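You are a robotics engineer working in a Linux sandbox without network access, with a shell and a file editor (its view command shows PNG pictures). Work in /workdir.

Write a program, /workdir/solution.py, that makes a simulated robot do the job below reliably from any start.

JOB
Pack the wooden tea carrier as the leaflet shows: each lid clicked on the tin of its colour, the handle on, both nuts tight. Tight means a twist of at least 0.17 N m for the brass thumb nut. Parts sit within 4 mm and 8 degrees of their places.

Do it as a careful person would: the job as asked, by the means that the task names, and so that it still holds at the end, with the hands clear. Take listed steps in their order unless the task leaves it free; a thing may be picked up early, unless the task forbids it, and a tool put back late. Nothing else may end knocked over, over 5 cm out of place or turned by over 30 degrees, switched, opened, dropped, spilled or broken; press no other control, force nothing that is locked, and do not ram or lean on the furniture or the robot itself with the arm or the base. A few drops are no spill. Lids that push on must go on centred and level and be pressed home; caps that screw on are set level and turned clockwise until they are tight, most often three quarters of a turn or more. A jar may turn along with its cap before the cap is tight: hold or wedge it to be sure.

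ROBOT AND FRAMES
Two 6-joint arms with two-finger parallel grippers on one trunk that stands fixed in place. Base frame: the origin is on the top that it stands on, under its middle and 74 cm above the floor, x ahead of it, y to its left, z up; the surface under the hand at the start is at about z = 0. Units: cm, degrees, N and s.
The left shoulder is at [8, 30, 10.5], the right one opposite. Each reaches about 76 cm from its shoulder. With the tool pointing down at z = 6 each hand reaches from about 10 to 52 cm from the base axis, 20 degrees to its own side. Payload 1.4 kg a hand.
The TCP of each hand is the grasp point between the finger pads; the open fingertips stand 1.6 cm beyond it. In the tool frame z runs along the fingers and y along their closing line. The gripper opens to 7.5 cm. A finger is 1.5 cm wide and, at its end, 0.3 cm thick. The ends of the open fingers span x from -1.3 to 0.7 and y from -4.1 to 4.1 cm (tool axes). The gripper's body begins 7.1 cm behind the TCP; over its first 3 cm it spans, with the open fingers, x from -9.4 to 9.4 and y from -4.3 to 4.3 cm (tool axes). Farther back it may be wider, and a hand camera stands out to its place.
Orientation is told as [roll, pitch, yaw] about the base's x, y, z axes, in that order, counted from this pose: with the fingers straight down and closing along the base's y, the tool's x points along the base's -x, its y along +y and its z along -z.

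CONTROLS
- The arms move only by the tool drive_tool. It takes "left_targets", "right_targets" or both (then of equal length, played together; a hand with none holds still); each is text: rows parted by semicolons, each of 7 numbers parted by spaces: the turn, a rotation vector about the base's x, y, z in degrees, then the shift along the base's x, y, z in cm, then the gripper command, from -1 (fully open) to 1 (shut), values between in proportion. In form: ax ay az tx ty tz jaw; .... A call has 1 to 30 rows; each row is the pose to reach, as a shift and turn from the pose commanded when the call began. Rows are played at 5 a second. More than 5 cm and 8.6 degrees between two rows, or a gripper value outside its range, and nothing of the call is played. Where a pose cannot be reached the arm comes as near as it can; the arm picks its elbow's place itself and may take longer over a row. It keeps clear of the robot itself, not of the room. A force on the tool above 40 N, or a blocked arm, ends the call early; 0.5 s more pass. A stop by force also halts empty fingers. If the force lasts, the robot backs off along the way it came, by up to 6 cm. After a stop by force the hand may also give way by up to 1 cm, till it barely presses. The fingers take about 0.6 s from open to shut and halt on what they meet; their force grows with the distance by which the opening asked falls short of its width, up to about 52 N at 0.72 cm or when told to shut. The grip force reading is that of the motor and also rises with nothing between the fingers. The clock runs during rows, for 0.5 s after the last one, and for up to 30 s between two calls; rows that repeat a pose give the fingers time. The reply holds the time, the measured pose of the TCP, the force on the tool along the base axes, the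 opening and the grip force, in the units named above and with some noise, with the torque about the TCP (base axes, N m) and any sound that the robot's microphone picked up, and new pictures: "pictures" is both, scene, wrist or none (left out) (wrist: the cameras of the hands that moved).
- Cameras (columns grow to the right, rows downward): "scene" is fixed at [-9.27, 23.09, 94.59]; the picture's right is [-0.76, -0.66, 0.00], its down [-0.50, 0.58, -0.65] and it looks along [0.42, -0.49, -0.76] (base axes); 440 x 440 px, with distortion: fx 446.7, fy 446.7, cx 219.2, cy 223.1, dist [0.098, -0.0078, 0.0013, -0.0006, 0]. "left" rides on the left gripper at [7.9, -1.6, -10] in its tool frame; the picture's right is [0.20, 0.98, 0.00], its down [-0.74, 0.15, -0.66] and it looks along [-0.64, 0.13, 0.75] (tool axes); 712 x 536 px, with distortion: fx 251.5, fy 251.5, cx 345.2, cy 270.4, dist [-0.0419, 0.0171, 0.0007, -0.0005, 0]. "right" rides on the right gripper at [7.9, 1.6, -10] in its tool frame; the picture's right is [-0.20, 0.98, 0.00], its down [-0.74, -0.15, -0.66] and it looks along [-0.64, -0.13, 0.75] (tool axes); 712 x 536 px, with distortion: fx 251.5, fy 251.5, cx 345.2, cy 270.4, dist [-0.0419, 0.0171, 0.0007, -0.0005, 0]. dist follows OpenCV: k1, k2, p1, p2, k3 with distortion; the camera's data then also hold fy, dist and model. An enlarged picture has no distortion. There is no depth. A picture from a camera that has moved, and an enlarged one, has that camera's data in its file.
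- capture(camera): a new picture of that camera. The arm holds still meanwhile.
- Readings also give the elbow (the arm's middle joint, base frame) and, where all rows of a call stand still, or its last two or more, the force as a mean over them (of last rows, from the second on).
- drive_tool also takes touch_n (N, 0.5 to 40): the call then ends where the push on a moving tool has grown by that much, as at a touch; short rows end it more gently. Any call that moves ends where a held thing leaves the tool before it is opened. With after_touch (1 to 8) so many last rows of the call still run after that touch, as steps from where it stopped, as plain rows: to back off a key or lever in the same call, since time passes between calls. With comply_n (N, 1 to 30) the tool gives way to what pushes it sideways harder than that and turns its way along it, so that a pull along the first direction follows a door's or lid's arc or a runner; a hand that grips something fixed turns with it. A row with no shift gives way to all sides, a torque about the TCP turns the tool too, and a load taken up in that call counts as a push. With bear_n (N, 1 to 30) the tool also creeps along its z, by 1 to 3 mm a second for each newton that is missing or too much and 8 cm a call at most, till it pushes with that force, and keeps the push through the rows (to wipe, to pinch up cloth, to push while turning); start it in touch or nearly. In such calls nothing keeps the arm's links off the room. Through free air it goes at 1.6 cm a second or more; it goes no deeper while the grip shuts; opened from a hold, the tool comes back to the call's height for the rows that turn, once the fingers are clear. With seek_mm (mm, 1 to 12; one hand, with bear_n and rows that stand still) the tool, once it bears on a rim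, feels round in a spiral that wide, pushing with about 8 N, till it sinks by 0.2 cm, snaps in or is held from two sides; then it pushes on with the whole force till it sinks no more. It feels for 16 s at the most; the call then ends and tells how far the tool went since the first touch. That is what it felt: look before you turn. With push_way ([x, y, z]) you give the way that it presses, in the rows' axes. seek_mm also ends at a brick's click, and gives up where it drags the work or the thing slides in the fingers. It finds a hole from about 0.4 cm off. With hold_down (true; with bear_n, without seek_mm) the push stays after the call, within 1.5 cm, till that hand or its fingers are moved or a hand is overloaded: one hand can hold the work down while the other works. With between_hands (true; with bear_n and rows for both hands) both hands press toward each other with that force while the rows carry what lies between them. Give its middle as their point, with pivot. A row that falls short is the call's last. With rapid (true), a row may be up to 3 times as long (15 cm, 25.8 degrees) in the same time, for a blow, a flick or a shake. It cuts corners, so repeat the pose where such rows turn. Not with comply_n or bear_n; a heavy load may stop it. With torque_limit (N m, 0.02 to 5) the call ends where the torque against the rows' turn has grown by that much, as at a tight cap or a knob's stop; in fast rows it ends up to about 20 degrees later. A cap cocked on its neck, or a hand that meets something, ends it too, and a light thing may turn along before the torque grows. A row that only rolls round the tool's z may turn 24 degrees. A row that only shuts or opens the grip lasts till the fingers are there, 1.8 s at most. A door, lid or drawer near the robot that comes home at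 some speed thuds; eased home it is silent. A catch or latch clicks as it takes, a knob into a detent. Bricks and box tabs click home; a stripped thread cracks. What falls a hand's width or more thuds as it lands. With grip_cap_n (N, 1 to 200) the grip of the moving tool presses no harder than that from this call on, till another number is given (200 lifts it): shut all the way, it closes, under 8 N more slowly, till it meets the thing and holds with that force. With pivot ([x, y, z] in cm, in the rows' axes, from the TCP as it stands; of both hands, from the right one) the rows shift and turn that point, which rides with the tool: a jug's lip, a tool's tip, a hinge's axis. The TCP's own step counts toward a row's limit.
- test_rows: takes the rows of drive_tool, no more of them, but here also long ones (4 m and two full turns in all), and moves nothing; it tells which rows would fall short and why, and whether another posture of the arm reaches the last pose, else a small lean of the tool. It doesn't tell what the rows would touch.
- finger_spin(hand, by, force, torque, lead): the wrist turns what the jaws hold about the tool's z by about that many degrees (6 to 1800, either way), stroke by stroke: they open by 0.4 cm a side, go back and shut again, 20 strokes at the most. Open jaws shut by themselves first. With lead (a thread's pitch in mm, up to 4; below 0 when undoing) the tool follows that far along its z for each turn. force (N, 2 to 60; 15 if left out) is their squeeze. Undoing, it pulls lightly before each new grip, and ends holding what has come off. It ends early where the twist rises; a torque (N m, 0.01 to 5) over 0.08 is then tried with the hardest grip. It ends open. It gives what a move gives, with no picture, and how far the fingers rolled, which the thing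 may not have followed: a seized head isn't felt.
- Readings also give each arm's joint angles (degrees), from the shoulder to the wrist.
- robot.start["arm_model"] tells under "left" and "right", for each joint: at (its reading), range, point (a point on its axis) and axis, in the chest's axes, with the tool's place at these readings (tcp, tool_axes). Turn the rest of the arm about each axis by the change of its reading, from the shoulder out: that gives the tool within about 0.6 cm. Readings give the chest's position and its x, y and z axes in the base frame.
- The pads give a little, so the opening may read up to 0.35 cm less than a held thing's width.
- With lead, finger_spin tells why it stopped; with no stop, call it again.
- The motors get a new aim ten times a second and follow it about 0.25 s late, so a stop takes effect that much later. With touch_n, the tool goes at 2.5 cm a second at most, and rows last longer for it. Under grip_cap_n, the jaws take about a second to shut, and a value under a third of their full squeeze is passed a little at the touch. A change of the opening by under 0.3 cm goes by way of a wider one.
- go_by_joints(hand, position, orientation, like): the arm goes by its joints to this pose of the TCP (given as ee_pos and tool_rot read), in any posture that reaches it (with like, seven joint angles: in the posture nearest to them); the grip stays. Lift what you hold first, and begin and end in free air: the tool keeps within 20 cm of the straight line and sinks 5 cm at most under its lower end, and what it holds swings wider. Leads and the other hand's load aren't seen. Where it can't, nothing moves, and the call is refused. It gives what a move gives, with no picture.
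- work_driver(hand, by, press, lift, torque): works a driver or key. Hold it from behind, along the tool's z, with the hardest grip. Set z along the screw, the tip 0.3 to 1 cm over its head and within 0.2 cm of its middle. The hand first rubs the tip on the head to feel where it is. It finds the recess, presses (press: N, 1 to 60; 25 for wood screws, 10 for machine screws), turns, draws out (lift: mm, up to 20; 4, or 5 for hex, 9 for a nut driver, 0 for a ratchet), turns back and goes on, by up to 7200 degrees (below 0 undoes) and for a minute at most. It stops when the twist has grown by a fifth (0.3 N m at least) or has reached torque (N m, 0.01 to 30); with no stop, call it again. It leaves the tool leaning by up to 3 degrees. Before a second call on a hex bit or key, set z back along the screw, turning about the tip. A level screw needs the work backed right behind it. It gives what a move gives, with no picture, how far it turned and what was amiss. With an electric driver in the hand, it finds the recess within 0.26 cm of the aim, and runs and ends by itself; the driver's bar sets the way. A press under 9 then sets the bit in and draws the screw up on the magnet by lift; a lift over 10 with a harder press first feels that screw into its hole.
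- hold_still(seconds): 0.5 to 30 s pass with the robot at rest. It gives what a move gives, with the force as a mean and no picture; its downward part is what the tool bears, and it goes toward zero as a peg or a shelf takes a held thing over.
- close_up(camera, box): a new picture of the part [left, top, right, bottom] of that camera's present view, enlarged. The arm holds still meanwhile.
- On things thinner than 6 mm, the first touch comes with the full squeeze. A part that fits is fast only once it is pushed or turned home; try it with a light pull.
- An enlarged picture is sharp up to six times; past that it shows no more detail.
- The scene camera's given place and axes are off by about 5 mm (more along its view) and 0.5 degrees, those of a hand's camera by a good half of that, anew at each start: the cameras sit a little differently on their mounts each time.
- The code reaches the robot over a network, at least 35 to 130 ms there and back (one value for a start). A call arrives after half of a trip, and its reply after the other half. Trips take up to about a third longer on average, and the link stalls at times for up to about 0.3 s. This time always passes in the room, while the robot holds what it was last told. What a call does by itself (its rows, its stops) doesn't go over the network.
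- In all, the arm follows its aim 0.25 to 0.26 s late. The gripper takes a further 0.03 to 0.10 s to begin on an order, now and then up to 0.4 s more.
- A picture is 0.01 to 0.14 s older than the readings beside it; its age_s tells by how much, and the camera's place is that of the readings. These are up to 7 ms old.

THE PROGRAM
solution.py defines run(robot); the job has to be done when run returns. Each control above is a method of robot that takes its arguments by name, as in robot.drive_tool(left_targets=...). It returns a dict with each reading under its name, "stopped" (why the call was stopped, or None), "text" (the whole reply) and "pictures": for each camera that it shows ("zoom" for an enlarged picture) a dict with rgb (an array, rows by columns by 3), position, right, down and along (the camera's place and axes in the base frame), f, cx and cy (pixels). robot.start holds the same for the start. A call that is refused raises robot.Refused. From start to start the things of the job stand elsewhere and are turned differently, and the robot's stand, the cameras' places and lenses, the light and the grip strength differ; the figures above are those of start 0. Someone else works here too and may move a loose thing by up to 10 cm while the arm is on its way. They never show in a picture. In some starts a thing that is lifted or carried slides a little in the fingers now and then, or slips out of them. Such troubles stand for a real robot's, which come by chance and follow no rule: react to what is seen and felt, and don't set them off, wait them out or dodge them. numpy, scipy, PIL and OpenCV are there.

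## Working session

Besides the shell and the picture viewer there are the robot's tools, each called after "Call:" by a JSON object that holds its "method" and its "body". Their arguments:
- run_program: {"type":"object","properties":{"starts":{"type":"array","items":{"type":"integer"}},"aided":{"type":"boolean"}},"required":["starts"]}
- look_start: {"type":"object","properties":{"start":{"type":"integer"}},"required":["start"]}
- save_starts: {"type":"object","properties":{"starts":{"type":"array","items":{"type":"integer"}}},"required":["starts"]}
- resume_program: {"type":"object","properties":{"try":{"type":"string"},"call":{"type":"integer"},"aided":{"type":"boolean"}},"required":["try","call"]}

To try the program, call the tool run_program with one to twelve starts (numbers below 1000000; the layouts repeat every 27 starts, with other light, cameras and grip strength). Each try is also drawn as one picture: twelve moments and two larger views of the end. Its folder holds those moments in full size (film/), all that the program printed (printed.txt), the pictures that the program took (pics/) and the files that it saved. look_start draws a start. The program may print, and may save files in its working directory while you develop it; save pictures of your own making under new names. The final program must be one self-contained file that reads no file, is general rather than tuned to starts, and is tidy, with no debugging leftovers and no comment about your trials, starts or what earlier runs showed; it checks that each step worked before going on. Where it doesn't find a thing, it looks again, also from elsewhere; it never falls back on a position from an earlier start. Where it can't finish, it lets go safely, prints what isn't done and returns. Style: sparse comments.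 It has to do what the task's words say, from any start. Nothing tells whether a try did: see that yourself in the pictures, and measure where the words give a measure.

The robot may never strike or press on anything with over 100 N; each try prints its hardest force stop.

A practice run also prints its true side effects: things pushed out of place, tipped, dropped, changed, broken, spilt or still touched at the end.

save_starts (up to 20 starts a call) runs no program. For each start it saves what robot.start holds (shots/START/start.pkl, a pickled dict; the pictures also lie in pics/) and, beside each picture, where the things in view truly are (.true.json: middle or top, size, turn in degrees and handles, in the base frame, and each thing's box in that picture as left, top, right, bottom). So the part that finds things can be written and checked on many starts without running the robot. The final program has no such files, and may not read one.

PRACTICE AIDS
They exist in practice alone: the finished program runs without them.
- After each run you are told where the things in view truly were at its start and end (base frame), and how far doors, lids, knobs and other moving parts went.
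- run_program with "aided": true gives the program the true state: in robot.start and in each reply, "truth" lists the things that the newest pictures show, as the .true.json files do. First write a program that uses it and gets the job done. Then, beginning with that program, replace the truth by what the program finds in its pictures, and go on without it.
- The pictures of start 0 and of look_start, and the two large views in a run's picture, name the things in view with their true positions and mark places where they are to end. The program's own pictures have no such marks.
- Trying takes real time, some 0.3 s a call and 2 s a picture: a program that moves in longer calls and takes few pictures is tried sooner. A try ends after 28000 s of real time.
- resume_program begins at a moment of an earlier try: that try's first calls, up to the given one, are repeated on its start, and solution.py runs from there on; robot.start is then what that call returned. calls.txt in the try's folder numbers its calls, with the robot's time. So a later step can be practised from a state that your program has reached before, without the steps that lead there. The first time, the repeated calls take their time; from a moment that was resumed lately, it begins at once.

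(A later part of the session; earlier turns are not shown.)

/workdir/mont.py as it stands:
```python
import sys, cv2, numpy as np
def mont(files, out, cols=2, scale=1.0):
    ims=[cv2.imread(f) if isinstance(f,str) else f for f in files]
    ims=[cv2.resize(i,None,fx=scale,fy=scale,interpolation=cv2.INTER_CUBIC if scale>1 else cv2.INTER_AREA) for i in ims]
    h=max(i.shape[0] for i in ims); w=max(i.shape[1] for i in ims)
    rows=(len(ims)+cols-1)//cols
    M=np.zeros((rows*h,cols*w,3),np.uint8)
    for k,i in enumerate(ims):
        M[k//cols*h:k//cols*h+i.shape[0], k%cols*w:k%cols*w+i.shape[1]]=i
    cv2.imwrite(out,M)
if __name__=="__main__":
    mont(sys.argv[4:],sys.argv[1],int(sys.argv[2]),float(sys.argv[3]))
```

```bash
cd /workdir && cat src/e_find.py src/f_plan.py
```

```text
# ---------------------------------------------------------------- finding things

HUES = {"red": 29, "yellow": 79, "green": 157, "blue": -117}


class Kind:
    """How one kind of part is recognised and held. Its mark: two rings (r, z) that differ at one end only, and by how much."""

    def __init__(self, name, shape, circle, wall, top, height, pad, force, level, rim, mark=None, leans=True):
        self.name, self.shape = name, shape
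        self.circle, self.wall, self.top, self.mark = circle, wall, top, mark
        self.height, self.pad, self.force, self.leans = height, np.array(pad), force, leans
        self.level, self.rim = level, rim - level
        self.width = 2 * (shape.radius if circle else shape.half[1])
        self.yaws = np.arange(0, 360, 7.5 if circle else 180)


KINDS = {kind.name: kind for kind in (
    Kind("infuser", INFUSER, (0.69, 7.3), (6.6, 7.1), 0.5, 5.1, (-0.1, 0, 0), 20, POCKET_FLOOR, DECK),
    Kind("glass", GLASS, (2.3, 7.5), (7.35,), 0, 7.0, (-0.1, 0, 0), 20, POCKET_FLOOR, DECK),
    Kind("tin", TIN, (2.2, 5.6), (0.8, 1.3, 4.2, 4.6), 0, 4.7, (-0.1, 0, 0), 40, POCKET_FLOOR, DECK, ((2.24, 5.3), (2.35, 4.7), 0.3)),
    Kind("lid", LID, (2.55, 1.0), (0.6,), 2.4, 0.6, (0.05, 0, 1.15), 30, 5.8, 6.42, ((2.1, 0), (0.8, 0), 0.45)),
    Kind("handle", BAR, None, (), 0, 0.7, (0, 0, 1.1), 45, 10.82, 12.9, leans=False),
    Kind("nut", NUT, (1.17, 1.0), (0.4, 0.8), 1.0, 0.75, (0, 0, 1.1), 45, 12.14, 12.9, ((0.15, 0), (0.7, 0), 1.1), leans=False))}


def ring_peaks(views, grid, radius, z):
    """Places where the views agree on a level circle of this size and height, the best first."""
    field = np.zeros((3,) + grid.size[::-1], np.float32)
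    for view in views:
        image, valid = view.plane(grid, z)
        xx, yy, xy = gradients(image)
        distance = cv2.resize(np.float32(norm(grid.knots + z * Z - view.eye)), grid.size)
        weight = cv2.erode(valid, None) * np.minimum(1, 28 / distance) ** 3 * max(view.eye[2] - z, 1) / distance
        edge = weight / (xx + yy + 0.03 ** 2)
        field += np.stack([weight, edge * (xx - yy), edge * 2 * xy])
    offsets = grid.offsets(radius + 0.6)
    band, angle = np.exp(-0.5 * ((norm(offsets) - radius) / 0.15) ** 2), 2 * np.radians(heading(offsets))
    seen, a, b = (convolve(f, k * band / band.sum()) for f, k in zip(field, (1, np.cos(angle), np.sin(angle))))
    score = (a + b) / (seen + 0.15)
    peak = (score >= cv2.dilate(score, np.ones((9, 9)))) & (score > 0.15)
    return grid.points[peak][np.argsort(-score[peak])]


class Outlines:
    """Scores many poses (middle and axis) of a round part by the edges that the views show along its outline."""

    def __init__(self, views, shape):
        self.views, self.shape, self.fields, sides = views, shape, [], []
        middle = shape.height / 2 * Z
        for angle in range(0, 181, 4):
            P, tangent, _, weight = shape.edges(middle + 30 * turn(1, angle) @ Z)
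            some = np.searchsorted(np.cumsum(weight), (np.arange(30) + 0.5) / 30 * weight.sum())
            sides.append(np.r_[P[some], P[some] + 0.05 * tangent[some]] - middle)
        self.sides = np.array(sides)
        for view in views:
            xx, yy, xy = gradients(view.smooth)
            edge = 1 / (xx + yy + 0.03 ** 2)
            field = np.dstack([edge * (yy - xx), -edge * 2 * xy, np.ones_like(xx)]) * (1 - view.hand_mask())[..., None]
            self.fields.append(field)

    def score(self, middles, axes, blur):
        total, seen = np.zeros((2, len(axes)))
        for view, field in zip(self.views, self.fields):
            field = np.pad(cv2.GaussianBlur(field, (0, 0), blur)[1:-1, 1:-1], ((1, 1), (1, 1), (0, 0)))
            for part in np.array_split(np.arange(len(axes)), len(axes) // 500 + 1):
                toward = unit(view.eye - middles[part])
                side = np.cross(axes[part], toward)
                angle = np.degrees(np.arctan2(norm(side), (axes[part] * toward).sum(1)))
                frames = np.stack([np.cross(unit(side), axes[part]), unit(side), axes[part]], 1)
                uv = view.project(middles[part, None] + self.sides[np.int32(angle / 4 + 0.5)] @ frames)
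                u, v = np.moveaxis(uv[:, 30:] - uv[:, :30], -1, 0)
                a, b, valid = np.moveaxis(view.sample(field, uv[:, :30]), -1, 0)
                total[part] += ((a * (u * u - v * v) + 2 * b * u * v) / (u * u + v * v + 1e-9)).mean(1)
                seen[part] += valid.mean(1)
        return total / (seen + 0.7)

    def peaks(self, grid, floor):
        """Distinct poses that fit well, the best first, out of many that rest on the floor heights over the grid."""
        rng, shape, spots = np.random.default_rng(0), self.shape, grid.points.reshape(-1, 3)
        spots = spots[sum(view.shows(spots) & (norm(spots - view.eye) < 55) for view in self.views) > 1]
        middles = np.repeat(spots, 16, 0)
        slants = np.degrees(np.arccos(rng.uniform(-1, 1, len(middles))))
        slants[::3], slants[1::16], slants[2::16] = shape.lying, 0, 180
        R = turn(2, rng.uniform(0, 360, len(middles))) @ turn(1, slants)
        middles[:, 2] = -np.inf
        for point in np.r_[shape.radius * ring(8), shape.radius * ring(8) + shape.height * Z, [0 * Z]]:
            offset = R @ (point - shape.height / 2 * Z)
            middles[:, 2] = np.maximum(middles[:, 2], grid.lookup(floor, middles + offset) - offset[:, 2])
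        axes = R[..., 2]
        best = np.argsort(-self.score(middles, axes, 2.5))[:2000]
        middles, axes = middles[best], axes[best]
        for step, count in ((0.25, 1000), (0.18, 500), (0.12, 300), (0.08, 300)):
            shifts, swings = rng.normal(0, step, (2, 12, len(axes), 3)) * np.sign(np.arange(12))[:, None, None]
            middles, axes = middles + shifts, unit(axes + swings * 2 / shape.reach)
            scores = self.score(middles.reshape(-1, 3), axes.reshape(-1, 3), 8 * step).reshape(12, -1)
            best = np.argsort(-scores.max(0))[:count]
            middles, axes = (column[scores.argmax(0)[best], best] for column in (middles, axes))
            top = scores.max(0)[best]  #DBG
        for i, (middle, axis) in enumerate(zip(middles, axes)):
            if not ((norm(middles[:i] - middle) < 1.2) & (abs(axes[:i] @ axis) > 0.9)).any():
                note("      peak", i, round(top[i], 2), middle, axis)  #DBG
                yield pose(middle - shape.height / 2 * axis, aligning(Z, axis))


def gradients(image):
    level = 8 * (cv2.transform(image, np.full((1, 3), 1 / 3)) + 25)
    gx, gy = cv2.Sobel(image, cv2.CV_32F, 1, 0), cv2.Sobel(image, cv2.CV_32F, 0, 1)
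    return [cv2.transform(a * b, np.ones((1, 3))) / level ** 2 for a, b in ((gx, gx), (gy, gy), (gx, gy))]


def tints(view, kind, T):
    """Log colours on a round part's wall and top."""
    u, shape = ring(24), kind.shape
    eye = apply(inverse(T), view.eye)
    P = [shape.radius_at(z) * u + z * Z for z in kind.wall]
    P = [p[(unit(eye - p) * u).sum(1) > 0.2] for p in P]
    P = np.concatenate(P + [share * kind.top * u + shape.height * Z for share in (0.4, 0.8) if kind.top])
    P = apply(T, P[~shape.hides(P, eye, -0.1)])
    return view.logs(P)[view.shows(P)] if len(P) else np.zeros((0, 3))


def end_vote(view, kind, T):
    """Above zero if the part's marked end is seen where the pose T has it, below if at the other end."""
    u, vote = ring(24), 0
    mark, beside = (r * u + z * Z for r, z in kind.mark[:2])
    for sign, S in ((1, T), (-1, kind.shape.reversed(T))):
        facing = (unit(apply(inverse(S), view.eye) - mark) * (u if mark[0, 2] else -Z)).sum(1) > 0.35
        seen = facing & view.shows(apply(S, mark)) & view.shows(apply(S, beside))
        if seen.sum() > 4:
            contrast = np.percentile(norm(view.logs(apply(S, mark)) - view.logs(apply(S, beside)))[seen], 80)
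            vote += sign * np.clip(contrast / kind.mark[2] - 1, -0.6, 0.6)
            note("         end", view.number, sign, round(contrast, 2))  #DBG
    return vote


def chroma(logs):
    return np.stack([logs[..., 0] - logs[..., 1], (logs[..., 0] + logs[..., 1]) / 2 - logs[..., 2]], -1)


def colour_name(logs, kind):
    if len(logs) < 6:
        return None
    if kind.name == "infuser":
        return "black" if np.percentile(logs.mean(1), 25) < -0.7 else None
    c = chroma(logs)
    c = np.median(c[norm(c) >= np.median(norm(c))], 0)
    return min(HUES, key=lambda name: abs(wrap(heading(c) - HUES[name]))) if norm(c) > 0.17 else None


def resting(kind, T, shift):
    """The covariance of a part that rests at about T."""
    return spread(shift, shift, 0.1, 0.3, 0.3, 0.01 if kind.circle and abs(T[2, 2]) > 0.99 else 12 * shift)


def levelled(T, found):
    """The pose T, slid and turned on its level to where the part was found."""
    return nudged(T, difference(found, T) * [1, 1, 0, 0, 0, 1])


def share_seen(view, shape, T, blockers):
    skin = apply(T, shape.skin()[::3])
    return np.mean(view.shows(skin) & ~hidden(skin, view.eye, blockers))


def examine(views, kind, T, blockers, shift=0.3):
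    """Fits a part near T in the views that show it best: support, pose, colour and the vote on its ends."""
    shares = [share_seen(view, kind.shape, T, blockers) for view in views]
    order = sorted(range(len(views)), key=lambda i: -shares[i] ** 3 / norm(views[i].eye - T[:3, 3]))
    views = [views[i] for i in order[:3] if shares[i] > 0.4]
    if not views:
        return 0.0, T, None, 0.0
    shift += 0 if kind.circle else 0.2
    fits = [Fit([view], kind.shape, T, resting(kind, T, shift), 0.2 + shift, blockers) for view in views]
    support = np.array([fit.support for fit in fits])
    weight = support ** 6 / np.array([norm(view.eye - T[:3, 3]) for view in views]) ** 2 + 1e-12
    twist = weight @ np.array([difference(fit.pose, T) for fit in fits]) / weight.sum()
    logs = [tints(view, kind, fit.pose) for view, fit in zip(views, fits) if kind.circle]
    vote = sum(fit.support ** 3 * end_vote(view, kind, fit.pose) for view, fit in zip(views, fits) if kind.mark)
    return (np.sort(support)[-2:].mean(), levelled(T, nudged(T, twist)),
            colour_name(np.concatenate(logs), kind) if logs else None, vote)


def point_cloud(views):
    """Points triangulated from features that two views share."""
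    rays, looks, points = [], [], [np.zeros((0, 3))]
    for view in views:
        grey = cv2.cvtColor(view.rgb, cv2.COLOR_RGB2GRAY)
        keys, look = cv2.SIFT_create(1200, contrastThreshold=0.02).detectAndCompute(grey, np.uint8(view.hand_mask() < 0.5))
        K = np.array([[view.f, 0, view.centre[0]], [0, view.f, view.centre[1]], [0, 0, 1]])
        xy = cv2.undistortPoints(np.float32([key.pt for key in keys])[:, None] - 0.25, K, np.float64(view.dist))[:, 0]
        rays.append(unit(np.c_[xy, np.ones(len(xy))] @ view.camera[:3, :3].T))
        looks.append(unit(np.sqrt(look)))
    for i, j in itertools.combinations(range(len(views)), 2):
        base = views[j].eye - views[i].eye
        like = np.where(abs(unit(np.cross(base, rays[i])) @ rays[j].T) < 0.012, looks[i] @ looks[j].T, 0)
        partner = like.argmax(1)
        good = (like.max(1) > 0.88) & (like.argmax(0)[partner] == np.arange(len(like)))
        a, b = rays[i][good], rays[j][partner[good]]
        cosine = (a * b).sum(1)
        depth = (a @ base - cosine * (b @ base)) / (1 - cosine ** 2 + 1e-9)
        points.append((views[i].eye + depth[:, None] * a)[(depth > 20) & (depth < 80) & (cosine < 0.992)])
    return np.concatenate(points)


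class Wall:
    reach = np.inf

    def __init__(self, point, normal):
        self.point, self.normal = np.array(point, float), np.array(normal, float)

    def distance(self, P):
        return (P - self.point) @ self.normal

    def hides(self, P, eye, margin):
        return np.zeros(len(P), bool)


class Leaflets(Wall):
    """The plane in which the leaflets lean. Beside them the table is free as far back as their tops."""

    def __init__(self, point, normal, marks):
        super().__init__(point, normal)
        self.across = unit(np.cross(Z, normal))
        self.foot = Wall(point + point[2] / normal[:2].dot(normal[:2]) * normal[2] * normal * [1, 1, 0], unit(normal * [1, 1, 0]))
        self.depth = 27 * normal[2]
        seen = np.sort(marks @ self.across)
        seen = seen[(abs(seen - seen[:, None]) < 2).sum(1) > 2]
        seen = np.r_[seen[0] - 20, seen, seen[-1] + 20]
        self.openings = [(a + 2.2, b - 2.2) for a, b in zip(seen, seen[1:]) if b - a > 15]

    def distance(self, P):
        beside = np.max([np.minimum(P @ self.across - a, b - P @ self.across) for a, b in self.openings], 0)
        return np.minimum(corner_gap(super().distance(P), beside), self.foot.distance(P) + self.depth)


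def find_leaflets(views):
    """The leaflets that lean at the back of the table, or None."""
    P = point_cloud(views)
    P = P[(P[:, 2] > 3) & (norm(P[:, :2] - ARM_AXIS[:2]) > 35)]
    if len(P) < 40:
        return None
    a, b, c = P[np.random.default_rng(0).integers(len(P), size=(3, 600))]
    normals = unit(np.cross(b - a, c - a))
    near = (abs(P @ normals.T - (a * normals).sum(1)) < 0.6) & (abs(normals[:, 2]) < 0.7) & (norm(normals) > 0.5)
    inside = near[:, near.sum(0).argmax()]
    for _ in range(3):
        middle = P[inside].mean(0)
        normal = np.linalg.svd(P[inside] - middle, full_matrices=False)[2][2]
        inside = abs((P - middle) @ normal) < 0.7
    normal *= np.sign((ARM_AXIS - middle) @ normal)
    marks = P[(abs((P - middle) @ normal) < 1.5) & (P[:, 2] > 9)]
    return Leaflets(middle + 0.3 * normal, normal, marks) if inside.sum() >= 40 and len(marks) >= 20 else None


class Clutter:
    """Whatever lies on the table besides the known things: places where no view shows bare table."""
    reach, height = np.inf, 3.0

    def __init__(self, views, known):
        self.grid = grid = Grid(*TABLE, 0.4)
        bare = np.zeros(grid.size[::-1], bool)
        for view in views:
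            image, valid = view.plane(grid, 0)
            logs = np.log((image + 3) / view.table_colour())
            xx, yy, _ = gradients(image)
            plain = (valid > 0) & (xx + yy < 0.045 ** 2) & (norm(chroma(logs)) < 0.13) & (logs[..., 1] > -0.9)
            plain &= norm(grid.points - view.eye) < 2.6 * view.eye[2]
            bare |= cv2.morphologyEx(np.uint8(plain), cv2.MORPH_OPEN, np.ones((6, 6))) > 0
        for shape, T in known:
            if np.isfinite(shape.reach):
                bare |= shape.distance(apply(inverse(T), grid.points + shape.height / 2 * Z)) < 2.2
        taken = cv2.morphologyEx(np.uint8(~bare), cv2.MORPH_OPEN, np.ones((5, 5)))
        self.gap = cv2.distanceTransform(1 - taken, cv2.DIST_L2, 5) * grid.cell

    def distance(self, P):
        return corner_gap(self.grid.lookup(self.gap, P), P[..., 2] - self.height)

    def hides(self, P, eye, margin):
        return np.zeros(len(P), bool)


# ---------------------------------------------------------------- planning

HOVER, CRUISE_FLOOR, TIP_GAP, MOST_EASE = 16.5, 9.3, 0.22, 4.0
RISES = ((0, 0), (-0.4, 3), (0.4, 3), (-0.9, 3), (0.9, 3), (-1.0, 7), (1.0, 7), (-1.6, 2.5))  # outward slope, from what height
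FIXTURES = [(Round([(5.6, 0, 0), (5.6, 7, 0), (4.5, 7.1, 0), (4.5, 95, 0)], shoulder=7), pose()),
            (Wall((0, 22, 0), -Y), pose())]


def gaps_to(P, obstacles, far=3.0):
    """The least distance of each row of points from the obstacles, up to far."""
    P = np.float32(P)
    best = np.full(len(P), far)
    low, high = P.min(1), P.max(1)
    for shape, T in obstacles:
        if np.isfinite(shape.reach):
            middle = apply(T, shape.height / 2 * Z)
            span = norm(T[:3, :2]) * shape.radius + abs(T[:3, 2]) * shape.height / 2 + far
            rows = ((low < middle + span) & (high > middle - span)).all(1)
            if rows.any():
                Q = P[rows][:, (P[rows, :, 2] < middle[2] + span[2]).any(0)]
                local = (Q - np.float32(T[:3, 3])) @ np.float32(T[:3, :3])
                best[rows] = np.minimum(best[rows], shape.distance(local).min(1))
        else:
            best = np.minimum(best, shape.distance(P[:, ::2]).min(1))
    return best


def own_gap(tool, skin):
    """About how far the hand is from where the controller stops it, short of the arm's base and its plate."""
    x, y, z = np.moveaxis(np.float32(apply(tool, skin) - ARM_AXIS), -1, 0)
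    dome = np.sqrt(x * x + y * y + np.maximum(z, 0) ** 2) - np.where(skin[:, 0] > 1, 6.0, 6.9)
    plate = corner_gap(corner_gap(abs(x) - 3.2, abs(y) - 9.2), z + 6.5) - 2
    return np.minimum(dome, plate).min(1)


def table_gap(tool, skin):
    """How high the hand is above the table, less a margin that grows away from the fingertips."""
    return (apply(tool, skin)[..., 2] - 0.05 * np.maximum(norm(skin) - 4, 0)).min(-1)


class Planner:
    """Plans for one state of the hand: its opening, the skin of what it holds and what is in its way."""

    def __init__(self, scene, arm, without, width, load=np.zeros((0, 3))):
        self.errors, self.obstacles, self.clutter = scene.cal.errors, scene.obstacles(without), scene.clutter
        self.arm, self.width, self.skin, self.load = arm, width, hand_skin(width), load

    def solve(self, T):
        q = joints_for(T, self.errors)
        return q, (joint_room(q) > JOINT_MARGIN) & (norm((forward(q, self.errors) - T)[..., :3, 3]) < 0.03)

    def clearance(self, q, slack=0.0):
        """The least gap of arm, hand and load in each posture; the load's counts as wider by slack."""
        tool = forward(q, self.errors)
        gaps = [gaps_to(apply(tool, self.skin), self.obstacles), own_gap(tool, self.skin[::2]) + 0.3,
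                apply(tool, BODY_SKIN[-80:])[..., 2].min(1),
                gaps_to(link_points(q, tool), self.obstacles, LINK_RADIUS + 3) - LINK_RADIUS]
        if len(self.load) and np.isfinite(slack).all():
            gaps.append(gaps_to(apply(tool, self.load), self.obstacles) + slack)
        return np.min(gaps, 0)

    def leaned(self, T, pivot):
        """The joints for these poses, each leaned outward about its pivot as little as the wrist needs."""
        lean = np.arange(0, 46, 1.0)
        hub = T[:, :3, 3] - T[:, :3, :3] @ TOOL - ARM_AXIS
        facing = turn(2, heading(hub))[:, None]
        R = facing @ turn(1, -lean) @ np.swapaxes(facing, -1, -2)
        arm = (R @ (T[:, :3, 3] - pivot)[:, None, :, None])[..., 0]
        q, ok = self.solve(pose(pivot[:, None] + arm, R @ T[:, None, :3, :3]))
        first = ok.argmax(1)
        return q[np.arange(len(T)), first], ok.any(1), lean[first]

    def rise(self, T, depth=0.0):
        """A path from T, depth deep in a seat, up to the cruising height, as straight as may be, and its cost."""
        height = max(HOVER - T[2, 3], 0.01)
        lift = np.linspace(0, height, int(height / 0.8) + 2)
        out = unit((T[:3, 3] - ARM_AXIS) * [1, 1, 0])
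        side, best = np.cross(Z, out), (None, np.inf)
        drifts = [(slope * out, straight) for slope, straight in RISES] + [(slope * side, depth + 0.5) for slope in (-0.5, 0.5)]
        for drift, straight in drifts:
            poses = shifted(np.repeat(T[None], len(lift), 0), lift[:, None] * Z + np.maximum(lift - straight, 0)[:, None] * drift)
            q, ok, lean = self.leaned(poses, poses[:, :3, 3])
            if ok.all():
                gaps = self.clearance(q, np.maximum(1.3 + depth - lift, 0))
                wanted = np.minimum(gaps[0] + 0.15 * lift, 1.3)
                cost = 8 * np.maximum(wanted - gaps, 0).max() + lean.max() / 18 + norm(drift) / 2
                best = min(best, (q, cost if gaps.min() > min(gaps[0] - 0.1, 0.1) else np.inf), key=lambda option: option[1])
                if best[1] < 0.5:
                    break
        return best

    def cross(self, a, b):
        """A path between two raised postures that stays above all low things, and its clearance."""
        t = np.linspace(0, 1, int(norm((b - a) * [1, 1, 1, 0.5, 0.5, 0.3]) / 2.5) + 8)[:, None]
        bump = np.sin(np.pi / 2 * np.minimum(1, 4 * np.minimum(t, 1 - t)))
        best = (np.inf,)
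        for back, up in sorted(itertools.product((0, 5, 11, -6, -13), (0, 5, 10, 17)), key=lambda o: abs(o[0]) + o[1]):
            if (abs(back) + up) / 25 > best[0]:
                break
            q = a + t * (b - a) + bump * np.array([0, -back, -up, back + up, 0, 0])
            q = np.clip(q, np.minimum(JOINT_LOW, np.minimum(a, b)), np.maximum(JOINT_HIGH - JOINT_MARGIN, np.maximum(a, b)))
            lowest = apply(forward(q, self.errors), np.r_[self.skin[::4], self.load])[..., 2].min(1)
            gaps = np.minimum(self.clearance(q), lowest - min(CRUISE_FLOOR, lowest[0], lowest[-1]) + 2)
            wanted = np.minimum(np.minimum(gaps[0] + 10 * t, gaps[-1] + 10 * (1 - t))[:, 0], 2.0)
            best = min(best, (4 * np.maximum(wanted - gaps, 0).max() + (abs(back) + up) / 25, q, gaps.min()), key=lambda option: option[0])
        return best[1:]

    def rate(self, T, depth, roll):
        """Costs of working at the poses T, which must be reached straight from above."""
        q, ok = self.solve(eased(T, self.errors)[0])
        raised, lean = eased(shifted(T, (depth + 0.4) * Z), self.errors)
        above, high = self.solve(raised)
        low = table_gap(T, self.skin)
        ok &= high & (abs(q[:, 5]) < roll) & (lean < MOST_EASE) & (low > -0.3)
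        gaps, free = np.full(len(T), -9.0), np.zeros(len(T))
        if ok.any():
            gaps[ok] = self.clearance(q[ok], np.inf)
            free[ok] = gaps_to(apply(T[ok], self.skin[::2]), self.clutter, 1.0)
        spare = np.minimum(joint_room(q), joint_room(above))
        cost = (5 * np.maximum(1.1 - gaps, 0) ** 2 + 0.2 * (3 - gaps) + 0.8 * (1 - free) + 10 * np.maximum(0.1 - low, 0)
                + 0.2 * np.maximum(2.5 - spare, 0) + (q[:, 5] / 160) ** 2 + lean)
        return np.where(gaps > 0.1, cost, np.inf)

    def allowed(self, path):
        """Close to the arm's own base, the controller has the last word."""
        return own_gap(forward(path), self.skin[::2]).min() > 2.5 or self.arm.reaches(path[::-1], self.width)

    def choose(self, T, depth, roll=113, bias=0.0):
        """The best of these working poses: its cost, the pose and the path up from it."""
        cost, best = self.rate(T, depth, roll) + bias, (np.inf, None, None)
        for i in np.argsort(cost)[:6]:
            if cost[i] >= best[0]:
                break
            path, penalty = self.rise(T[i], depth)
            if path is None or not self.allowed(path):
                continue
            best = min(best, (cost[i] + penalty, T[i], path), key=lambda option: option[0])
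            if penalty < 1.2:
                break
        return best


def grip_for(kind, lean, along=-2.8):
    """The tool's pose in the frame of a part that it holds; the fingertips stay above the part's foot."""
    R = hand_pose(np.zeros(3), 0, lean)[:3, :3]
    tips = ((FINGER_SKIN - kind.pad) @ R[2]).min()
    return pose([0 if kind.circle else along, 0, max(kind.height, TIP_GAP - tips)] - R @ kind.pad, R)


def righting_grips(kind, T):
    """Like grip_for, for a fallen part at T: from above, with the hand leaning along it one way or the other."""
    pad = np.clip(2.25 - kind.shape.radius, kind.pad[2], 1.1) * Z
    hold = apply(T, (kind.height if tilt(T) < 135 else kind.shape.height - kind.height) * Z)
    for yaw, lean in itertools.product((0, 180), range(-42, 49, 6)):
        tool = hand_pose(hold, heading(T[:3, 2]) + yaw, lean) @ pose(-pad)
        lift = max(TIP_GAP - table_gap(tool, hand_skin(kind.width)), 0)
        if lift < 0.6:
            yield inverse(T) @ shifted(tool, lift * Z)


def release_for(kind, grip):
    """The cost and pose in which to let go of a part: upright, at a slant from which it rights itself, or lying."""
    if not kind.circle:
        return 0, pose()
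    foot, middle, options = kind.shape.radius_at(0.1), kind.shape.height / 2, []
    tipping, barrier = np.degrees(np.arctan2(foot, middle)), np.hypot(foot, middle) - middle
    for slant in (0, 0.3 * tipping, 0.55 * tipping, 0.8 * tipping, 90, 100):
        rests = spun(kind.shape.resting(slant), np.arange(0, 360, 3))
        rest = rests[(rests @ grip)[:, 2, 2].argmin()]
        drop = max(0.2 - table_gap(rest @ grip, hand_skin(kind.width)), 0)
        cost = 3 * (slant / tipping) ** 2 + 2 * drop / barrier if slant < tipping else slant / 10 + drop
        options.append((cost, shifted(rest, drop * Z)))
    return min(options, key=lambda option: option[0])


def spun(T, yaws):
    return T @ pose(R=turn(2, np.array(yaws, float)))
```

```bash
cd /workdir && cat src/c_shapes.py devtail.py fall.py off.py nt.sh ed.py
```

```text
# ---------------------------------------------------------------- the parts

class Round:
    """A turned part. Its outline runs from the foot up as (r, z, weight of a line seen there)."""

    def __init__(self, outline, sides=1.0, foot=1.0, shoulder=None, lying=90):
        self.outline = np.array(outline, float)
        self.sides, self.foot, self.lying = sides, foot, lying
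        self.radius, self.height = self.outline[:, 0].max(), self.outline[-1, 1]
        self.reach = np.hypot(self.radius, self.height)
        self.columns = [(self.radius, shoulder or self.height)]
        if shoulder:
            self.columns.append((self.outline[self.outline[:, 1] > shoulder, 0].max(), self.height))

    def radius_at(self, z):
        return np.interp(z, self.outline[:, 1], self.outline[:, 0])

    def resting(self, slant):
        """Its pose when it touches the table at this slant, with its middle over the origin."""
        R = turn(1, slant)
        lowest = (self.outline[:, 1] * R[2, 2] - self.outline[:, 0] * abs(R[2, 0])).min()
        return pose([-self.height / 2 * R[0, 2], 0, -lowest], R)

    def settled(self, T):
        """T, or the pose at rest on the bare table if that is nearly the same."""
        slant = min((0, self.lying, 180), key=lambda slant: abs(slant - tilt(T)))
        middle = apply(T, self.height / 2 * Z)
        rest = pose(middle * [1, 1, 0], turn(2, heading(T[:3, 2]))) @ self.resting(slant)
        near = abs(apply(rest, self.height / 2 * Z)[2] - middle[2]) < 0.5 and abs(slant - tilt(T)) * self.reach < 45
        return rest if near else T

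    def reversed(self, T):
        return T @ pose(self.height * Z, turn(0, 180))

    def hides(self, P, eye, margin):
        z = np.linspace(0, self.height, int(self.height / 0.25) + 2)
        ray = eye - P
        share = (z - P[:, 2:]) / np.where(abs(ray[:, 2:]) < 1e-6, 1e-6, ray[:, 2:])
        r = norm(P[:, None, :2] + share[..., None] * ray[:, None, :2])
        return ((share > 0.004) & (share < 1) & (r < self.radius_at(z) + margin)).any(1)

    def edges(self, eye):
        r, z, line = self.outline.T
        normals = np.r_[[[0, -1]], unit(np.c_[np.diff(z), -np.diff(r)]), [[0, 1]]]
        u = ring(max(24, int(28 * self.radius)))
        parts = []
        for i in range(len(r)):
            P = r[i] * u + z[i] * Z
            below, above = (((n[0] * u + n[1] * Z) * (eye - P)).sum(1) > 0 for n in normals[i:i + 2])
            parts.append((P[below != above], np.cross(Z, u)[below != above], 0, self.foot if z[i] < 0.3 else 1.0))
            if line[i]:
                parts.append((P[below & above], np.cross(Z, u)[below & above], 0, line[i]))
        for i, (out, up) in enumerate(normals[1:-1]):
            cosine = (r[i] - up / max(out, 1e-6) * (eye[2] - z[i])) / max(norm(eye[:2]), 1e-6)
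            n = int(np.hypot(r[i + 1] - r[i], z[i + 1] - z[i]) / 0.25)
            if abs(cosine) < 1 and n:
                for side in (-1, 1):
                    d = turn(2, heading(eye) + side * np.degrees(np.arccos(cosine))) @ X
                    a, b = r[i] * d + z[i] * Z, r[i + 1] * d + z[i + 1] * Z
                    parts.append((a + (np.arange(n)[:, None] + 0.5) / n * (b - a), unit(b - a), 0, self.sides))
        edges = edge_set(parts)
        seen = ~self.hides(edges[0], eye, -0.04)
        return tuple(e[seen] for e in edges)

    def distance(self, P):
        r, z = np.hypot(P[..., 0], P[..., 1]), P[..., 2]
        return np.min([corner_gap(r - radius, np.maximum(-z, z - top)) for radius, top in self.columns], 0)

    def skin(self):
        return np.concatenate([radius * ring(20) + z * Z for radius, top in self.columns
                               for z in np.linspace(0, top, int(top / 1.2) + 2)] + [self.radius / 2 * ring(6)])


def corner_gap(a, b):
    return np.hypot(np.maximum(a, 0), np.maximum(b, 0)) + np.minimum(np.maximum(a, b), 0)


def line_points(a, b, spacing=0.35):
    n = max(2, int(norm(b - a) / spacing))
    return a + (np.arange(n)[:, None] + 0.5) / n * (b - a)


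class Board:
    """A rectangular board with round pockets (x, y, r); shade is 1 if it is darker than all around it, else 0."""

    def __init__(self, length, width, height, pockets, floor, shade):
        self.half, self.height = np.array([length / 2, width / 2]), height
        self.pockets, self.floor, self.shade = np.array(pockets), floor, shade
        self.radius = self.reach = norm(self.half)

    def settled(self, T):
        return carrier_pose([*T[:2, 3], heading(T[:3, 0])]) if abs(T[2, 3]) < 0.5 and tilt(T) < 4 else T

    def hides(self, P, eye, margin):
        out = np.zeros(len(P), bool)
        for z in (0, self.height / 2, self.height):
            share = (z - P[:, 2:]) / (eye[2] - P[:, 2:])
            out |= (share[:, 0] > 0.004) & (abs(P[:, :2] + share * (eye - P)[:, :2]) < self.half + margin).all(1)
        return out

    def edges(self, eye):
        parts, top = [], self.height * Z
        corners = np.c_[np.array([[1, 1], [-1, 1], [-1, -1], [1, -1]]) * self.half, np.zeros(4)]
        for a, b in zip(corners, np.roll(corners, -1, 0)):
            along = unit(b - a)
            facing = (eye - a) @ np.cross(along, Z) / eye[2]
            if facing < 0:
                parts.append((line_points(a, b) + top, along, self.shade, 1.0))
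            elif facing > 0.2:
                parts += [(line_points(a, b) + top, along, -self.shade, 0.3),
                          (line_points(a, b), along, self.shade, 0.1 if self.shade else 0.6)]
        for x, y, r in self.pockets:
            u = ring(int(20 * r) + 16)
            rim, tangent = [x, y, self.height] + r * u, np.cross(Z, u)
            ray = rim - eye
            facing = (ray * u).sum(1) / -ray[:, 2]
            seen = (facing > 0.2) | (self.floor == 0)
            parts.append((rim[seen], tangent[seen], 1, 1.0))
            foot = rim - (self.height - self.floor) * Z
            through = foot + (eye - foot) * (self.height - self.floor) / (eye[2] - self.floor)
            seen = (facing > 0.25) & (norm(through[:, :2] - [x, y]) < r - 0.3)
            parts.append((foot[seen], tangent[seen], -1, 0.5))
        return edge_set(parts)

    def distance(self, P):
        flat = corner_gap(abs(P[..., 0]) - self.half[0], abs(P[..., 1]) - self.half[1])
        return corner_gap(flat, np.maximum(-P[..., 2], P[..., 2] - self.height))

    def skin(self):
        return box_points((*-self.half, 0), (*self.half, self.height), 0.8)


PITCH, ROW, POST_X, DECK, POCKET_FLOOR, THREAD = 6.2, 4.1, 9.3, 2.5, 0.72, 0.1
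SEATS = {"infuser": [(-PITCH / 2, 0)], "glass": [(i * PITCH, j * ROW) for i in (-2, -1, 0) for j in (-1, 1)],
         "handle": [(0, 0)], "nut": [(-POST_X, 0), (POST_X, 0)]}
TIN_SEATS = {"red": (PITCH, -ROW), "green": (2 * PITCH, -ROW), "blue": (PITCH, ROW), "yellow": (2 * PITCH, ROW)}
CARRIER = Board(31.6, 14.8, DECK, [(*s, 2.036) for s in SEATS["glass"]] + [(*s, 2.435) for s in TIN_SEATS.values()]
                + [(*SEATS["infuser"][0], 1.341)], POCKET_FLOOR, shade=1)
POST = Round([(0.61, DECK, 0), (0.61, 10.75, 0.5), (0.29, 10.76, 0), (0.29, 12.75, 0), (0.19, 12.85, 0.3)],
             foot=0, shoulder=10.75)
GLASS = Round([(1.75, 0, 0), (1.89, 0.25, 0), (1.935, 1.6, 0), (1.71, 4.1, 0), (2.0, 5.8, 0), (2.26, 7.03, 1),
               (2.35, 7.63, 1)], sides=0.6, foot=0.6, lying=86)
TIN = Round([(2.35, 0, 0), (2.35, 5.0, 1), (2.25, 5.01, 0), (2.24, 5.55, 0), (2.17, 5.7, 0.6)])
LID = Round([(2.3, 0, 0.6), (2.6, 0, 1), (2.6, 1.04, 0.3), (2.5, 1.19, 0.3)])
INFUSER = Round([(1.26, 0, 0), (1.26, 5.52, 0.6), (0.98, 5.8, 0), (0.69, 5.81, 1), (0.69, 7.62, 0), (0.55, 7.78, 0)],
                shoulder=5.8)
NUT = Round([(1.23, 0, 0.5), (1.22, 1.05, 0.4), (1.04, 1.31, 0.6)])
BAR = Board(21.6, 2.4, 1.3, [(-POST_X, 0, 0.38), (POST_X, 0, 0.38)], 0, shade=0)


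# ================================================================ dev only
import pickle, time, traceback
np.set_printoptions(precision=2, suppress=True, linewidth=200)
_T0 = time.process_time()
_OUT = []


def note(*a):
    _OUT.append(" ".join(str(x) for x in a))


_CKPT, _BASE = [], [0]


def checkpoint(job):
    sc = job.scene
    _CKPT.append(dict(call=_BASE[0] + len(job.arm.robot.log) - 1, state=sc.cal.state.copy(), cov=sc.cal.cov.copy(), mount=job.arm.mount,
        things=[{k: v for k, v in vars(t).items() if k not in ("kind", "shape")} for t in sc.things],
        walls=[(w.point, w.normal) for w, _ in sc.walls[:2]], leaf=dict(vars(sc.walls[0][0]), foot=vars(sc.walls[0][0].foot)), gap=np.uint8(np.clip(sc.clutter[0][0].gap * 20, 0, 255)), jaw=job.arm.jaw,
        held=job.held and sc.things.index(job.held), grip=job.grip, done=sum(t.done for t in sc.things)))
    note("CHECKPOINT", len(_CKPT) - 1, "call", _CKPT[-1]["call"], "done", _CKPT[-1]["done"])


def restore(robot, c):
    job = Job.__new__(Job); sc = job.scene = Scene(); arm = job.arm = Arm.__new__(Arm)
    sc.cal.state, sc.cal.cov = c["state"], c["cov"]
    for t, d in zip(sc.things, c["things"]): vars(t).update(d)
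    sc.walls = [(Wall(*w), pose()) for w in c["walls"]]
    if "leaf" in c:
        lf = Leaflets.__new__(Leaflets); vars(lf).update(c["leaf"], foot=Wall(**c["leaf"]["foot"])); sc.walls[0] = (lf, pose())
    cl = Clutter.__new__(Clutter); cl.grid, cl.gap = Grid(*TABLE, 0.4), np.float32(c["gap"]) / 20; sc.clutter = [(cl, pose())]
    job.held, job.grip = (None if c["held"] is None else sc.things[c["held"]]), c["grip"]
    arm.robot, arm.scene, arm.mount, arm.jaw, arm.snapped = robot, sc, c["mount"], c["jaw"], False
    arm.take(robot.hold_still(seconds=0.5)); _BASE[0] = c["call"]
    robot.log[0]["mount"] = c["mount"]
    return job


class Recorder:
    def __init__(self, robot):
        self.robot, self.log, self.start, self.Refused = robot, [], robot.start, robot.Refused
        self.shots = 0
        self.keep(robot.start, "start", {})

    def keep(self, rep, name, kw):
        e = {k: v for k, v in rep.items() if k != "pictures"}
        e["pictures"] = {c: {k: v for k, v in d.items() if k != "rgb"} for c, d in (rep.get("pictures") or {}).items()}
        for c, d in (rep.get("pictures") or {}).items():
            if c in ("right", "zoom"):
                d["number"] = "#%d" % self.shots
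                self.shots += 1
        e.update(call=len(self.log), name=name, kw=kw)
        self.log.append(e)
        lines = [l for l in rep.get("text", "").split("\n") if not l.startswith(("left_", "right_", "time_s", "chest", "right joints"))]
        if lines and name not in ("start", "capture", "close_up", "test_rows") or rep.get("stopped"):
            note("   >> call", e["call"], name, "t", rep.get("time_s"), rep.get("right_ee_pos"), rep.get("right_force"), "|", " / ".join(lines).replace("the force on the tool changed by as much as was asked; the commanded pose now lies on the row's line, as far along as the tool got", "TOUCH"))
        return rep

    def __getattr__(self, name):
        return lambda **kw: self.keep(getattr(self.robot, name)(**kw), name, kw)


_run = run


def run(robot):
    rec = Recorder(robot)
    try:
        _run(rec)
    except BaseException:
        note(traceback.format_exc())
        print(traceback.format_exc()[-200:])
    finally:
        pickle.dump(_CKPT, open("ckpt.pkl", "wb"))
        pickle.dump(rec.log, open("log.pkl", "wb"))
        open("notes.txt", "w").write("\n".join(_OUT) + "\n")
        print("calls", len(rec.log), "shots", rec.shots, "cpu", round(time.process_time() - _T0))
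from off import *
import sol_lib
def case(run,k,n=3):
    run='runs/'+run; c=pickle.load(open(run+'/ckpt.pkl','rb'))[k]; job=from_ckpt(run,k); sc=job.scene; sc.walls=sc.walls[:2]
    L=pickle.load(open(run+'/log.pkl','rb')); idx=[e['call'] for e in L if 'right' in e['pictures']]
    base=pickle.load(open(run+'/ckpt.pkl','rb'))[0]['call'] if 'mount' in L[0] else 0
    if run.startswith('runs/024'): first=18+5*(k-1)
    else: first=next(i for i,x in enumerate(idx) if x>c['call']-base)
    L,V=load_run(run,only=set(range(first,first+n))); V=[v.place(sc.cal.errors) for v in V if v]
    for i,v in enumerate(V): v.number=first+i
    return job,V
CASES=[('024_start2',1,'glass'),('024_start2',3,'blue tin'),('024_start2',4,'green tin'),('024_start2',5,'infuser'),('024_start2',6,'green lid'),('024_start2',7,'red lid'),('024_start2',9,'nut'),('024_start2',10,'nut'),
('024_start21',1,'glass'),('024_start21',3,'blue tin'),('024_start21',4,'red tin'),('024_start21',5,'infuser'),('024_start21',7,'yellow lid'),('024_start21',8,'blue lid'),('024_start21',9,'nut'),('024_start21',10,'nut'),
('023_start58',8,'red tin'),('023_start58',12,'yellow tin'),('023_start66',10,'red tin'),('025_start55',1,'infuser'),('025_start55',3,'glass'),('025_start55',5,'glass')]
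def trial(run,k,name,verbose=False,plan=False):
    job,V=case(run,k); sc=job.scene; th=min([t for t in sc.missing() if t.name==name],key=lambda t:norm(t.last-V[0].eye[:2]))
    if (run,k)==('024_start21',10): [t for t in sc.of('nut') if t is not th][0].place=pose([34.4,-10.9,0])
    out=[]; sol_lib.note=lambda *a: out.append(a)
    t=time.time(); sc.search_fallen(V,th,(th.last-18,th.last+18)); t=time.time()-t; T=th.place
    if verbose:
        for a in out:
            if 'end' not in a[0]: print(*a)
    print(run,k,name,'%.0fs'%t,None if T is None else (apply(T,th.shape.height/2*Z).round(1),round(tilt(T)),round(heading(T[:3,2]))),'joint',[a[1] for a in out if 'joint' in a[0]],[a[5] for a in out if 'cand' in a[0]],flush=True)
    return job,V,th
if __name__=='__main__':
    for i in (map(int,sys.argv[1:]) if sys.argv[1:] else range(len(CASES))): trial(*CASES[i],verbose=len(sys.argv)==2)
from dev import *
class ArmStub:
    def __init__(s, sc): s.scene=sc; s.q=np.array([0,-5,86,86,90,0.]); s.width=7.5
    def reaches(s,*a): return True
    @property
    def tool(s): return forward(s.q,s.scene.cal.errors)
def layout(s):
    T={}
    for c in ['scene','right','left']:
        for t in json.load(open(f'shots/{s}/pics/000_{c}.true.json'))['things']: T[(t['name'],tuple(t['centre']))]=t
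    T=list(T.values())
    car=[t for t in T if 'carrier' in t['name']][0]
    sc=Scene(); sc.cal=Calibration([*car['centre'][:2],car['yaw']])
    for t in T:
        for th in sc.things:
            if th.place is None and (th.name in t['name']) and 'gift' not in t['name']:
                th.place=carrier_pose([*t['centre'][:2],t['yaw']]); break
    xs=[T[0,3] for _,T in sc.solids()]; ys=[T[1,3] for _,T in sc.solids()]
    sc.walls=[(Wall((max(xs)+6,0,0),(-.947,0,.32)),pose()),(Wall((0,min(ys)-9.5,0),Y),pose())]
    return sc
def fake_job(sc):
    job=Job.__new__(Job); job.scene=sc; job.held=None; job.grip=None; job.arm=ArmStub(sc)
    return job
def from_ckpt(run,k):
    c=pickle.load(open(run+'/ckpt.pkl','rb'))[k]
    sc=Scene(); sc.cal.state, sc.cal.cov = c["state"], c["cov"]
    for t, d in zip(sc.things, c["things"]): vars(t).update(d)
    sc.walls = [(Wall(*w), pose()) for w in c["walls"]]
    if "leaf" in c:
        lf = Leaflets.__new__(Leaflets); vars(lf).update(c["leaf"], foot=Wall(**c["leaf"]["foot"])); sc.walls[0] = (lf, pose())
    cl = Clutter.__new__(Clutter); cl.grid, cl.gap = Grid(*TABLE, 0.4), np.float32(c["gap"]) / 20; sc.clutter = [(cl, pose())]
    return fake_job(sc)
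#!/bin/bash
# key lines of a run's notes
grep -nE "DROPPED|MISHAP|CHECKPOINT|^pick|^put|^set down|righting|joint |  cand .*0\.[6-9]|regrip|shut|Traceback|heard|stopped|seated" $1/notes.txt | sed -n "${2:-1},${3:-\$}p" | cut -c1-${W:-170}
def sub(f,a,b):
    f='/workdir/src/'+f; s=open(f).read(); assert s.count(a)==1,(f,a,s.count(a)); open(f,'w').write(s.replace(a,b))
def between(f,a,b,new):
    f='/workdir/src/'+f; s=open(f).read(); assert s.count(a)==1,(f,a,s.count(a)); i=s.index(a); j=s.index(b,i); open(f,'w').write(s[:i]+new+s[j:])
```

```bash
cd /workdir && cat dev.py && python3 build.py && python3 fall.py 18 | tail -25; python3 fall.py 20 | tail -30
```

```text
import glob, json, pickle, sys, os, time
import numpy as np, cv2
np.set_printoptions(precision=3,suppress=True,linewidth=170)
SRC="def note(*a): pass\ndef checkpoint(*a): pass\n"+"".join(open(f).read() for f in sorted(glob.glob("/workdir/src/*.py")))
open('/tmp/sol_lib.py','w').write(SRC); sys.path.insert(0,'/tmp')
from sol_lib import *
from mont import mont
def picture(path):
    d=json.load(open(path+'.json')); d['rgb']=cv2.imread(path+'.png')[...,::-1]; return d
def load_run(run,zoom=False,only=None):
    L=pickle.load(open(run+'/log.pkl','rb'))
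    if 'mount' in L[0]: mount=L[0]['mount']
    else:
        m=L[0]['arm_model']['right']
        tool=pose(np.array(m['tcp'])+L[0]['chest position'],np.array(m['tool_axes']).T)
        mount=inverse(tool)@camera_pose(L[0]['pictures']['right'])
    fr=iter(sorted(glob.glob(run+'/pics/*_right.json'))); fz=iter(sorted(glob.glob(run+'/pics/*_zoom.json'))); V=[]; w=7.5
    for e in L:
        w=e.get('right_grip_width',w)
        for key,it in (('right',fr),('zoom',fz)):
            if key in e['pictures']:
                f=next(it)[:-5]
                if key=='zoom' and (not zoom or e['kw']['camera']!='right'): continue
                if only is not None and len(V) not in only: V.append(None); continue
                v=View(picture(f),mount,w); v.name=os.path.basename(f); v.entry=e; V.append(v)
    return L,V
def truth(L):
    T={}
    for e in L:
        for t in e.get('truth',[]): T.setdefault((t['name'],round(t['centre'][0]/3) if 'glass' in t['name'] or 'nut' in t['name'] else 0,round(t['centre'][1]/3) if 'glass' in t['name'] or 'nut' in t['name'] else 0),t)
    return [t for t in T.values() if 'gift' not in t['name']]
def canvas(v,sc=1): return cv2.resize(np.ascontiguousarray(v.rgb[...,::-1]),None,fx=sc,fy=sc,interpolation=cv2.INTER_CUBIC)
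def dots(im,v,P,sc=1,col=(0,255,0),r=12):
    for u in v.project(np.atleast_2d(P)):
        if abs(u).max()<5000: cv2.circle(im,(int(round(((u[0]+.5)*sc-.5)*16)),int(round(((u[1]+.5)*sc-.5)*16))),r,col,-1,cv2.LINE_AA,4)
    return im
def overlay(im,v,shape,T,sc=1,col=(0,255,0),r=12):
    P=apply(T,shape.edges(apply(inverse(T),v.eye))[0]); return dots(im,v,P[v.shows(P)],sc,col,r)
      peak 44 0.32 [ 33.294 -49.981   4.262] [-0.242 -0.038 -0.969]
      peak 47 0.32 [ 24.699 -19.149   5.023] [ 0.032  0.032 -0.999]
      peak 56 0.31 [ 37.687 -14.313   3.907] [ 0.3    0.043 -0.953]
      peak 63 0.3 [ 24.508 -18.828   6.093] [0.964 0.2   0.175]
      peak 64 0.3 [ 24.226 -24.677   3.273] [ 0.52  -0.5   -0.692]
      peak 65 0.3 [ 17.333 -30.934   3.281] [ 0.248 -0.776 -0.58 ]
      peak 67 0.3 [ 37.521 -14.525   2.429] [ 0.669  0.42  -0.613]
      peak 68 0.3 [ 15.845 -14.278  11.546] [0.481 0.792 0.375]
      peak 69 0.3 [ 16.692 -32.503   3.613] [ 0.577  0.056 -0.815]
      peak 78 0.29 [ 16.226 -28.017   3.864] [ 0.32   0.649 -0.69 ]
      peak 81 0.29 [ 34.973 -50.148   3.12 ] [-0.176 -0.509 -0.842]
      peak 83 0.29 [ 24.62  -31.954   2.768] [ 0.886 -0.275 -0.373]
      peak 85 0.29 [ 10.559 -24.332   2.504] [0.942 0.131 0.309]
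      peak 87 0.29 [ 23.838 -13.242  10.601] [ 0.182  0.1   -0.978]
      peak 97 0.29 [ 16.317 -13.464   9.991] [ 0.733  0.68  -0.018]
      peak 106 0.28 [ 17.429 -34.074   2.633] [0.139 0.968 0.211]
   joint 0.57 [ 15.873 -14.092  13.398] 178 vote 0.03
   cand tin [ 15.877 -14.085  13.398] 178 112 0.57 None
   joint 0.53 [ 24.733 -19.334   7.677] 175 vote 0.1
   cand tin [ 24.762 -19.345   7.677] 175 66 0.64 None
   joint 0.45 [ 36.247 -46.731   4.157] 104 vote 0.05
   cand tin [ 36.468 -46.739   4.157] 104 -59 0.54 red
   joint 0.45 [ 39.272 -51.382   2.601] 69 vote 0.06
   cand tin [ 39.67  -51.815   2.601] 69 124 0.52 red
023_start66 10 red tin 9s None joint [np.float64(0.57), np.float64(0.53), np.float64(0.45), np.float64(0.45)] [np.float64(0.57), np.float64(0.64), np.float64(0.54), np.float64(0.52)]
      peak 0 0.54 [ 48.714 -26.919   3.86 ] [ 0.082  0.026 -0.996]
      peak 3 0.51 [ 43.407 -43.688   2.343] [ 0.96  -0.273  0.071]
      peak 6 0.49 [ 41.214 -22.618   3.868] [ 0.084  0.05  -0.995]
      peak 10 0.48 [ 52.515 -35.797   3.96 ] [ 0.089 -0.022 -0.996]
      peak 19 0.44 [ 48.942 -18.494   3.811] [ 0.077  0.041 -0.996]
      peak 27 0.41 [ 37.073 -40.898   4.159] [-0.023  0.065 -0.998]
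      peak 42 0.38 [ 47.766 -27.315  11.213] [ 0.217  0.081 -0.973]
      peak 48 0.36 [ 32.385 -49.886   4.188] [ 0.406 -0.504 -0.763]
      peak 54 0.36 [ 52.028 -35.759  11.089] [ 0.08   0.003 -0.997]
      peak 59 0.35 [ 41.284 -22.19   10.87 ] [ 0.011 -0.13  -0.991]
      peak 63 0.34 [ 33.634 -51.367   4.898] [ 0.061 -0.089 -0.994]
      peak 64 0.34 [ 26.668 -39.761   2.635] [-0.068 -0.996 -0.052]
      peak 66 0.34 [ 37.677 -39.461   3.623] [-0.195 -0.471 -0.86 ]
      peak 74 0.33 [ 48.721 -18.895  10.967] [-0.003  0.122 -0.993]
      peak 76 0.33 [ 33.165 -49.089   3.329] [ 0.252 -0.731 -0.634]
      peak 83 0.32 [ 39.883 -22.059  11.183] [ 0.352 -0.168 -0.921]
   joint 0.92 [ 52.431 -35.713   0.152] 0 vote 0
   cand glass [ 52.534 -35.793   0.   ] 0 0 0.92 yellow
   joint 0.85 [ 48.545 -27.002   0.104] 0 vote 0
   cand glass [ 48.575 -27.011   0.   ] 0 0 0.93 yellow
   joint 0.82 [ 48.772 -18.513   0.108] 0 vote 0
   cand glass [ 48.775 -18.491   0.   ] 0 0 0.92 yellow
   joint 0.8 [ 41.176 -22.497   0.088] 0 vote 0
   cand glass [ 41.194 -22.514   0.   ] 0 0 0.88 yellow
   joint 0.78 [ 39.869 -42.795   2.021] 87 vote 0
   cand glass [ 39.933 -42.842   1.868] 86 -15 0.86 yellow
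025_start55 3 glass 11s (array([ 43.6, -43.8,   2.1]), 86, -15) joint [np.float64(0.92), np.float64(0.85), np.float64(0.82), np.float64(0.8), np.float64(0.78)] [np.float64(0.92), np.float64(0.93), np.float64(0.92), np.float64(0.88), np.float64(0.86)]
```

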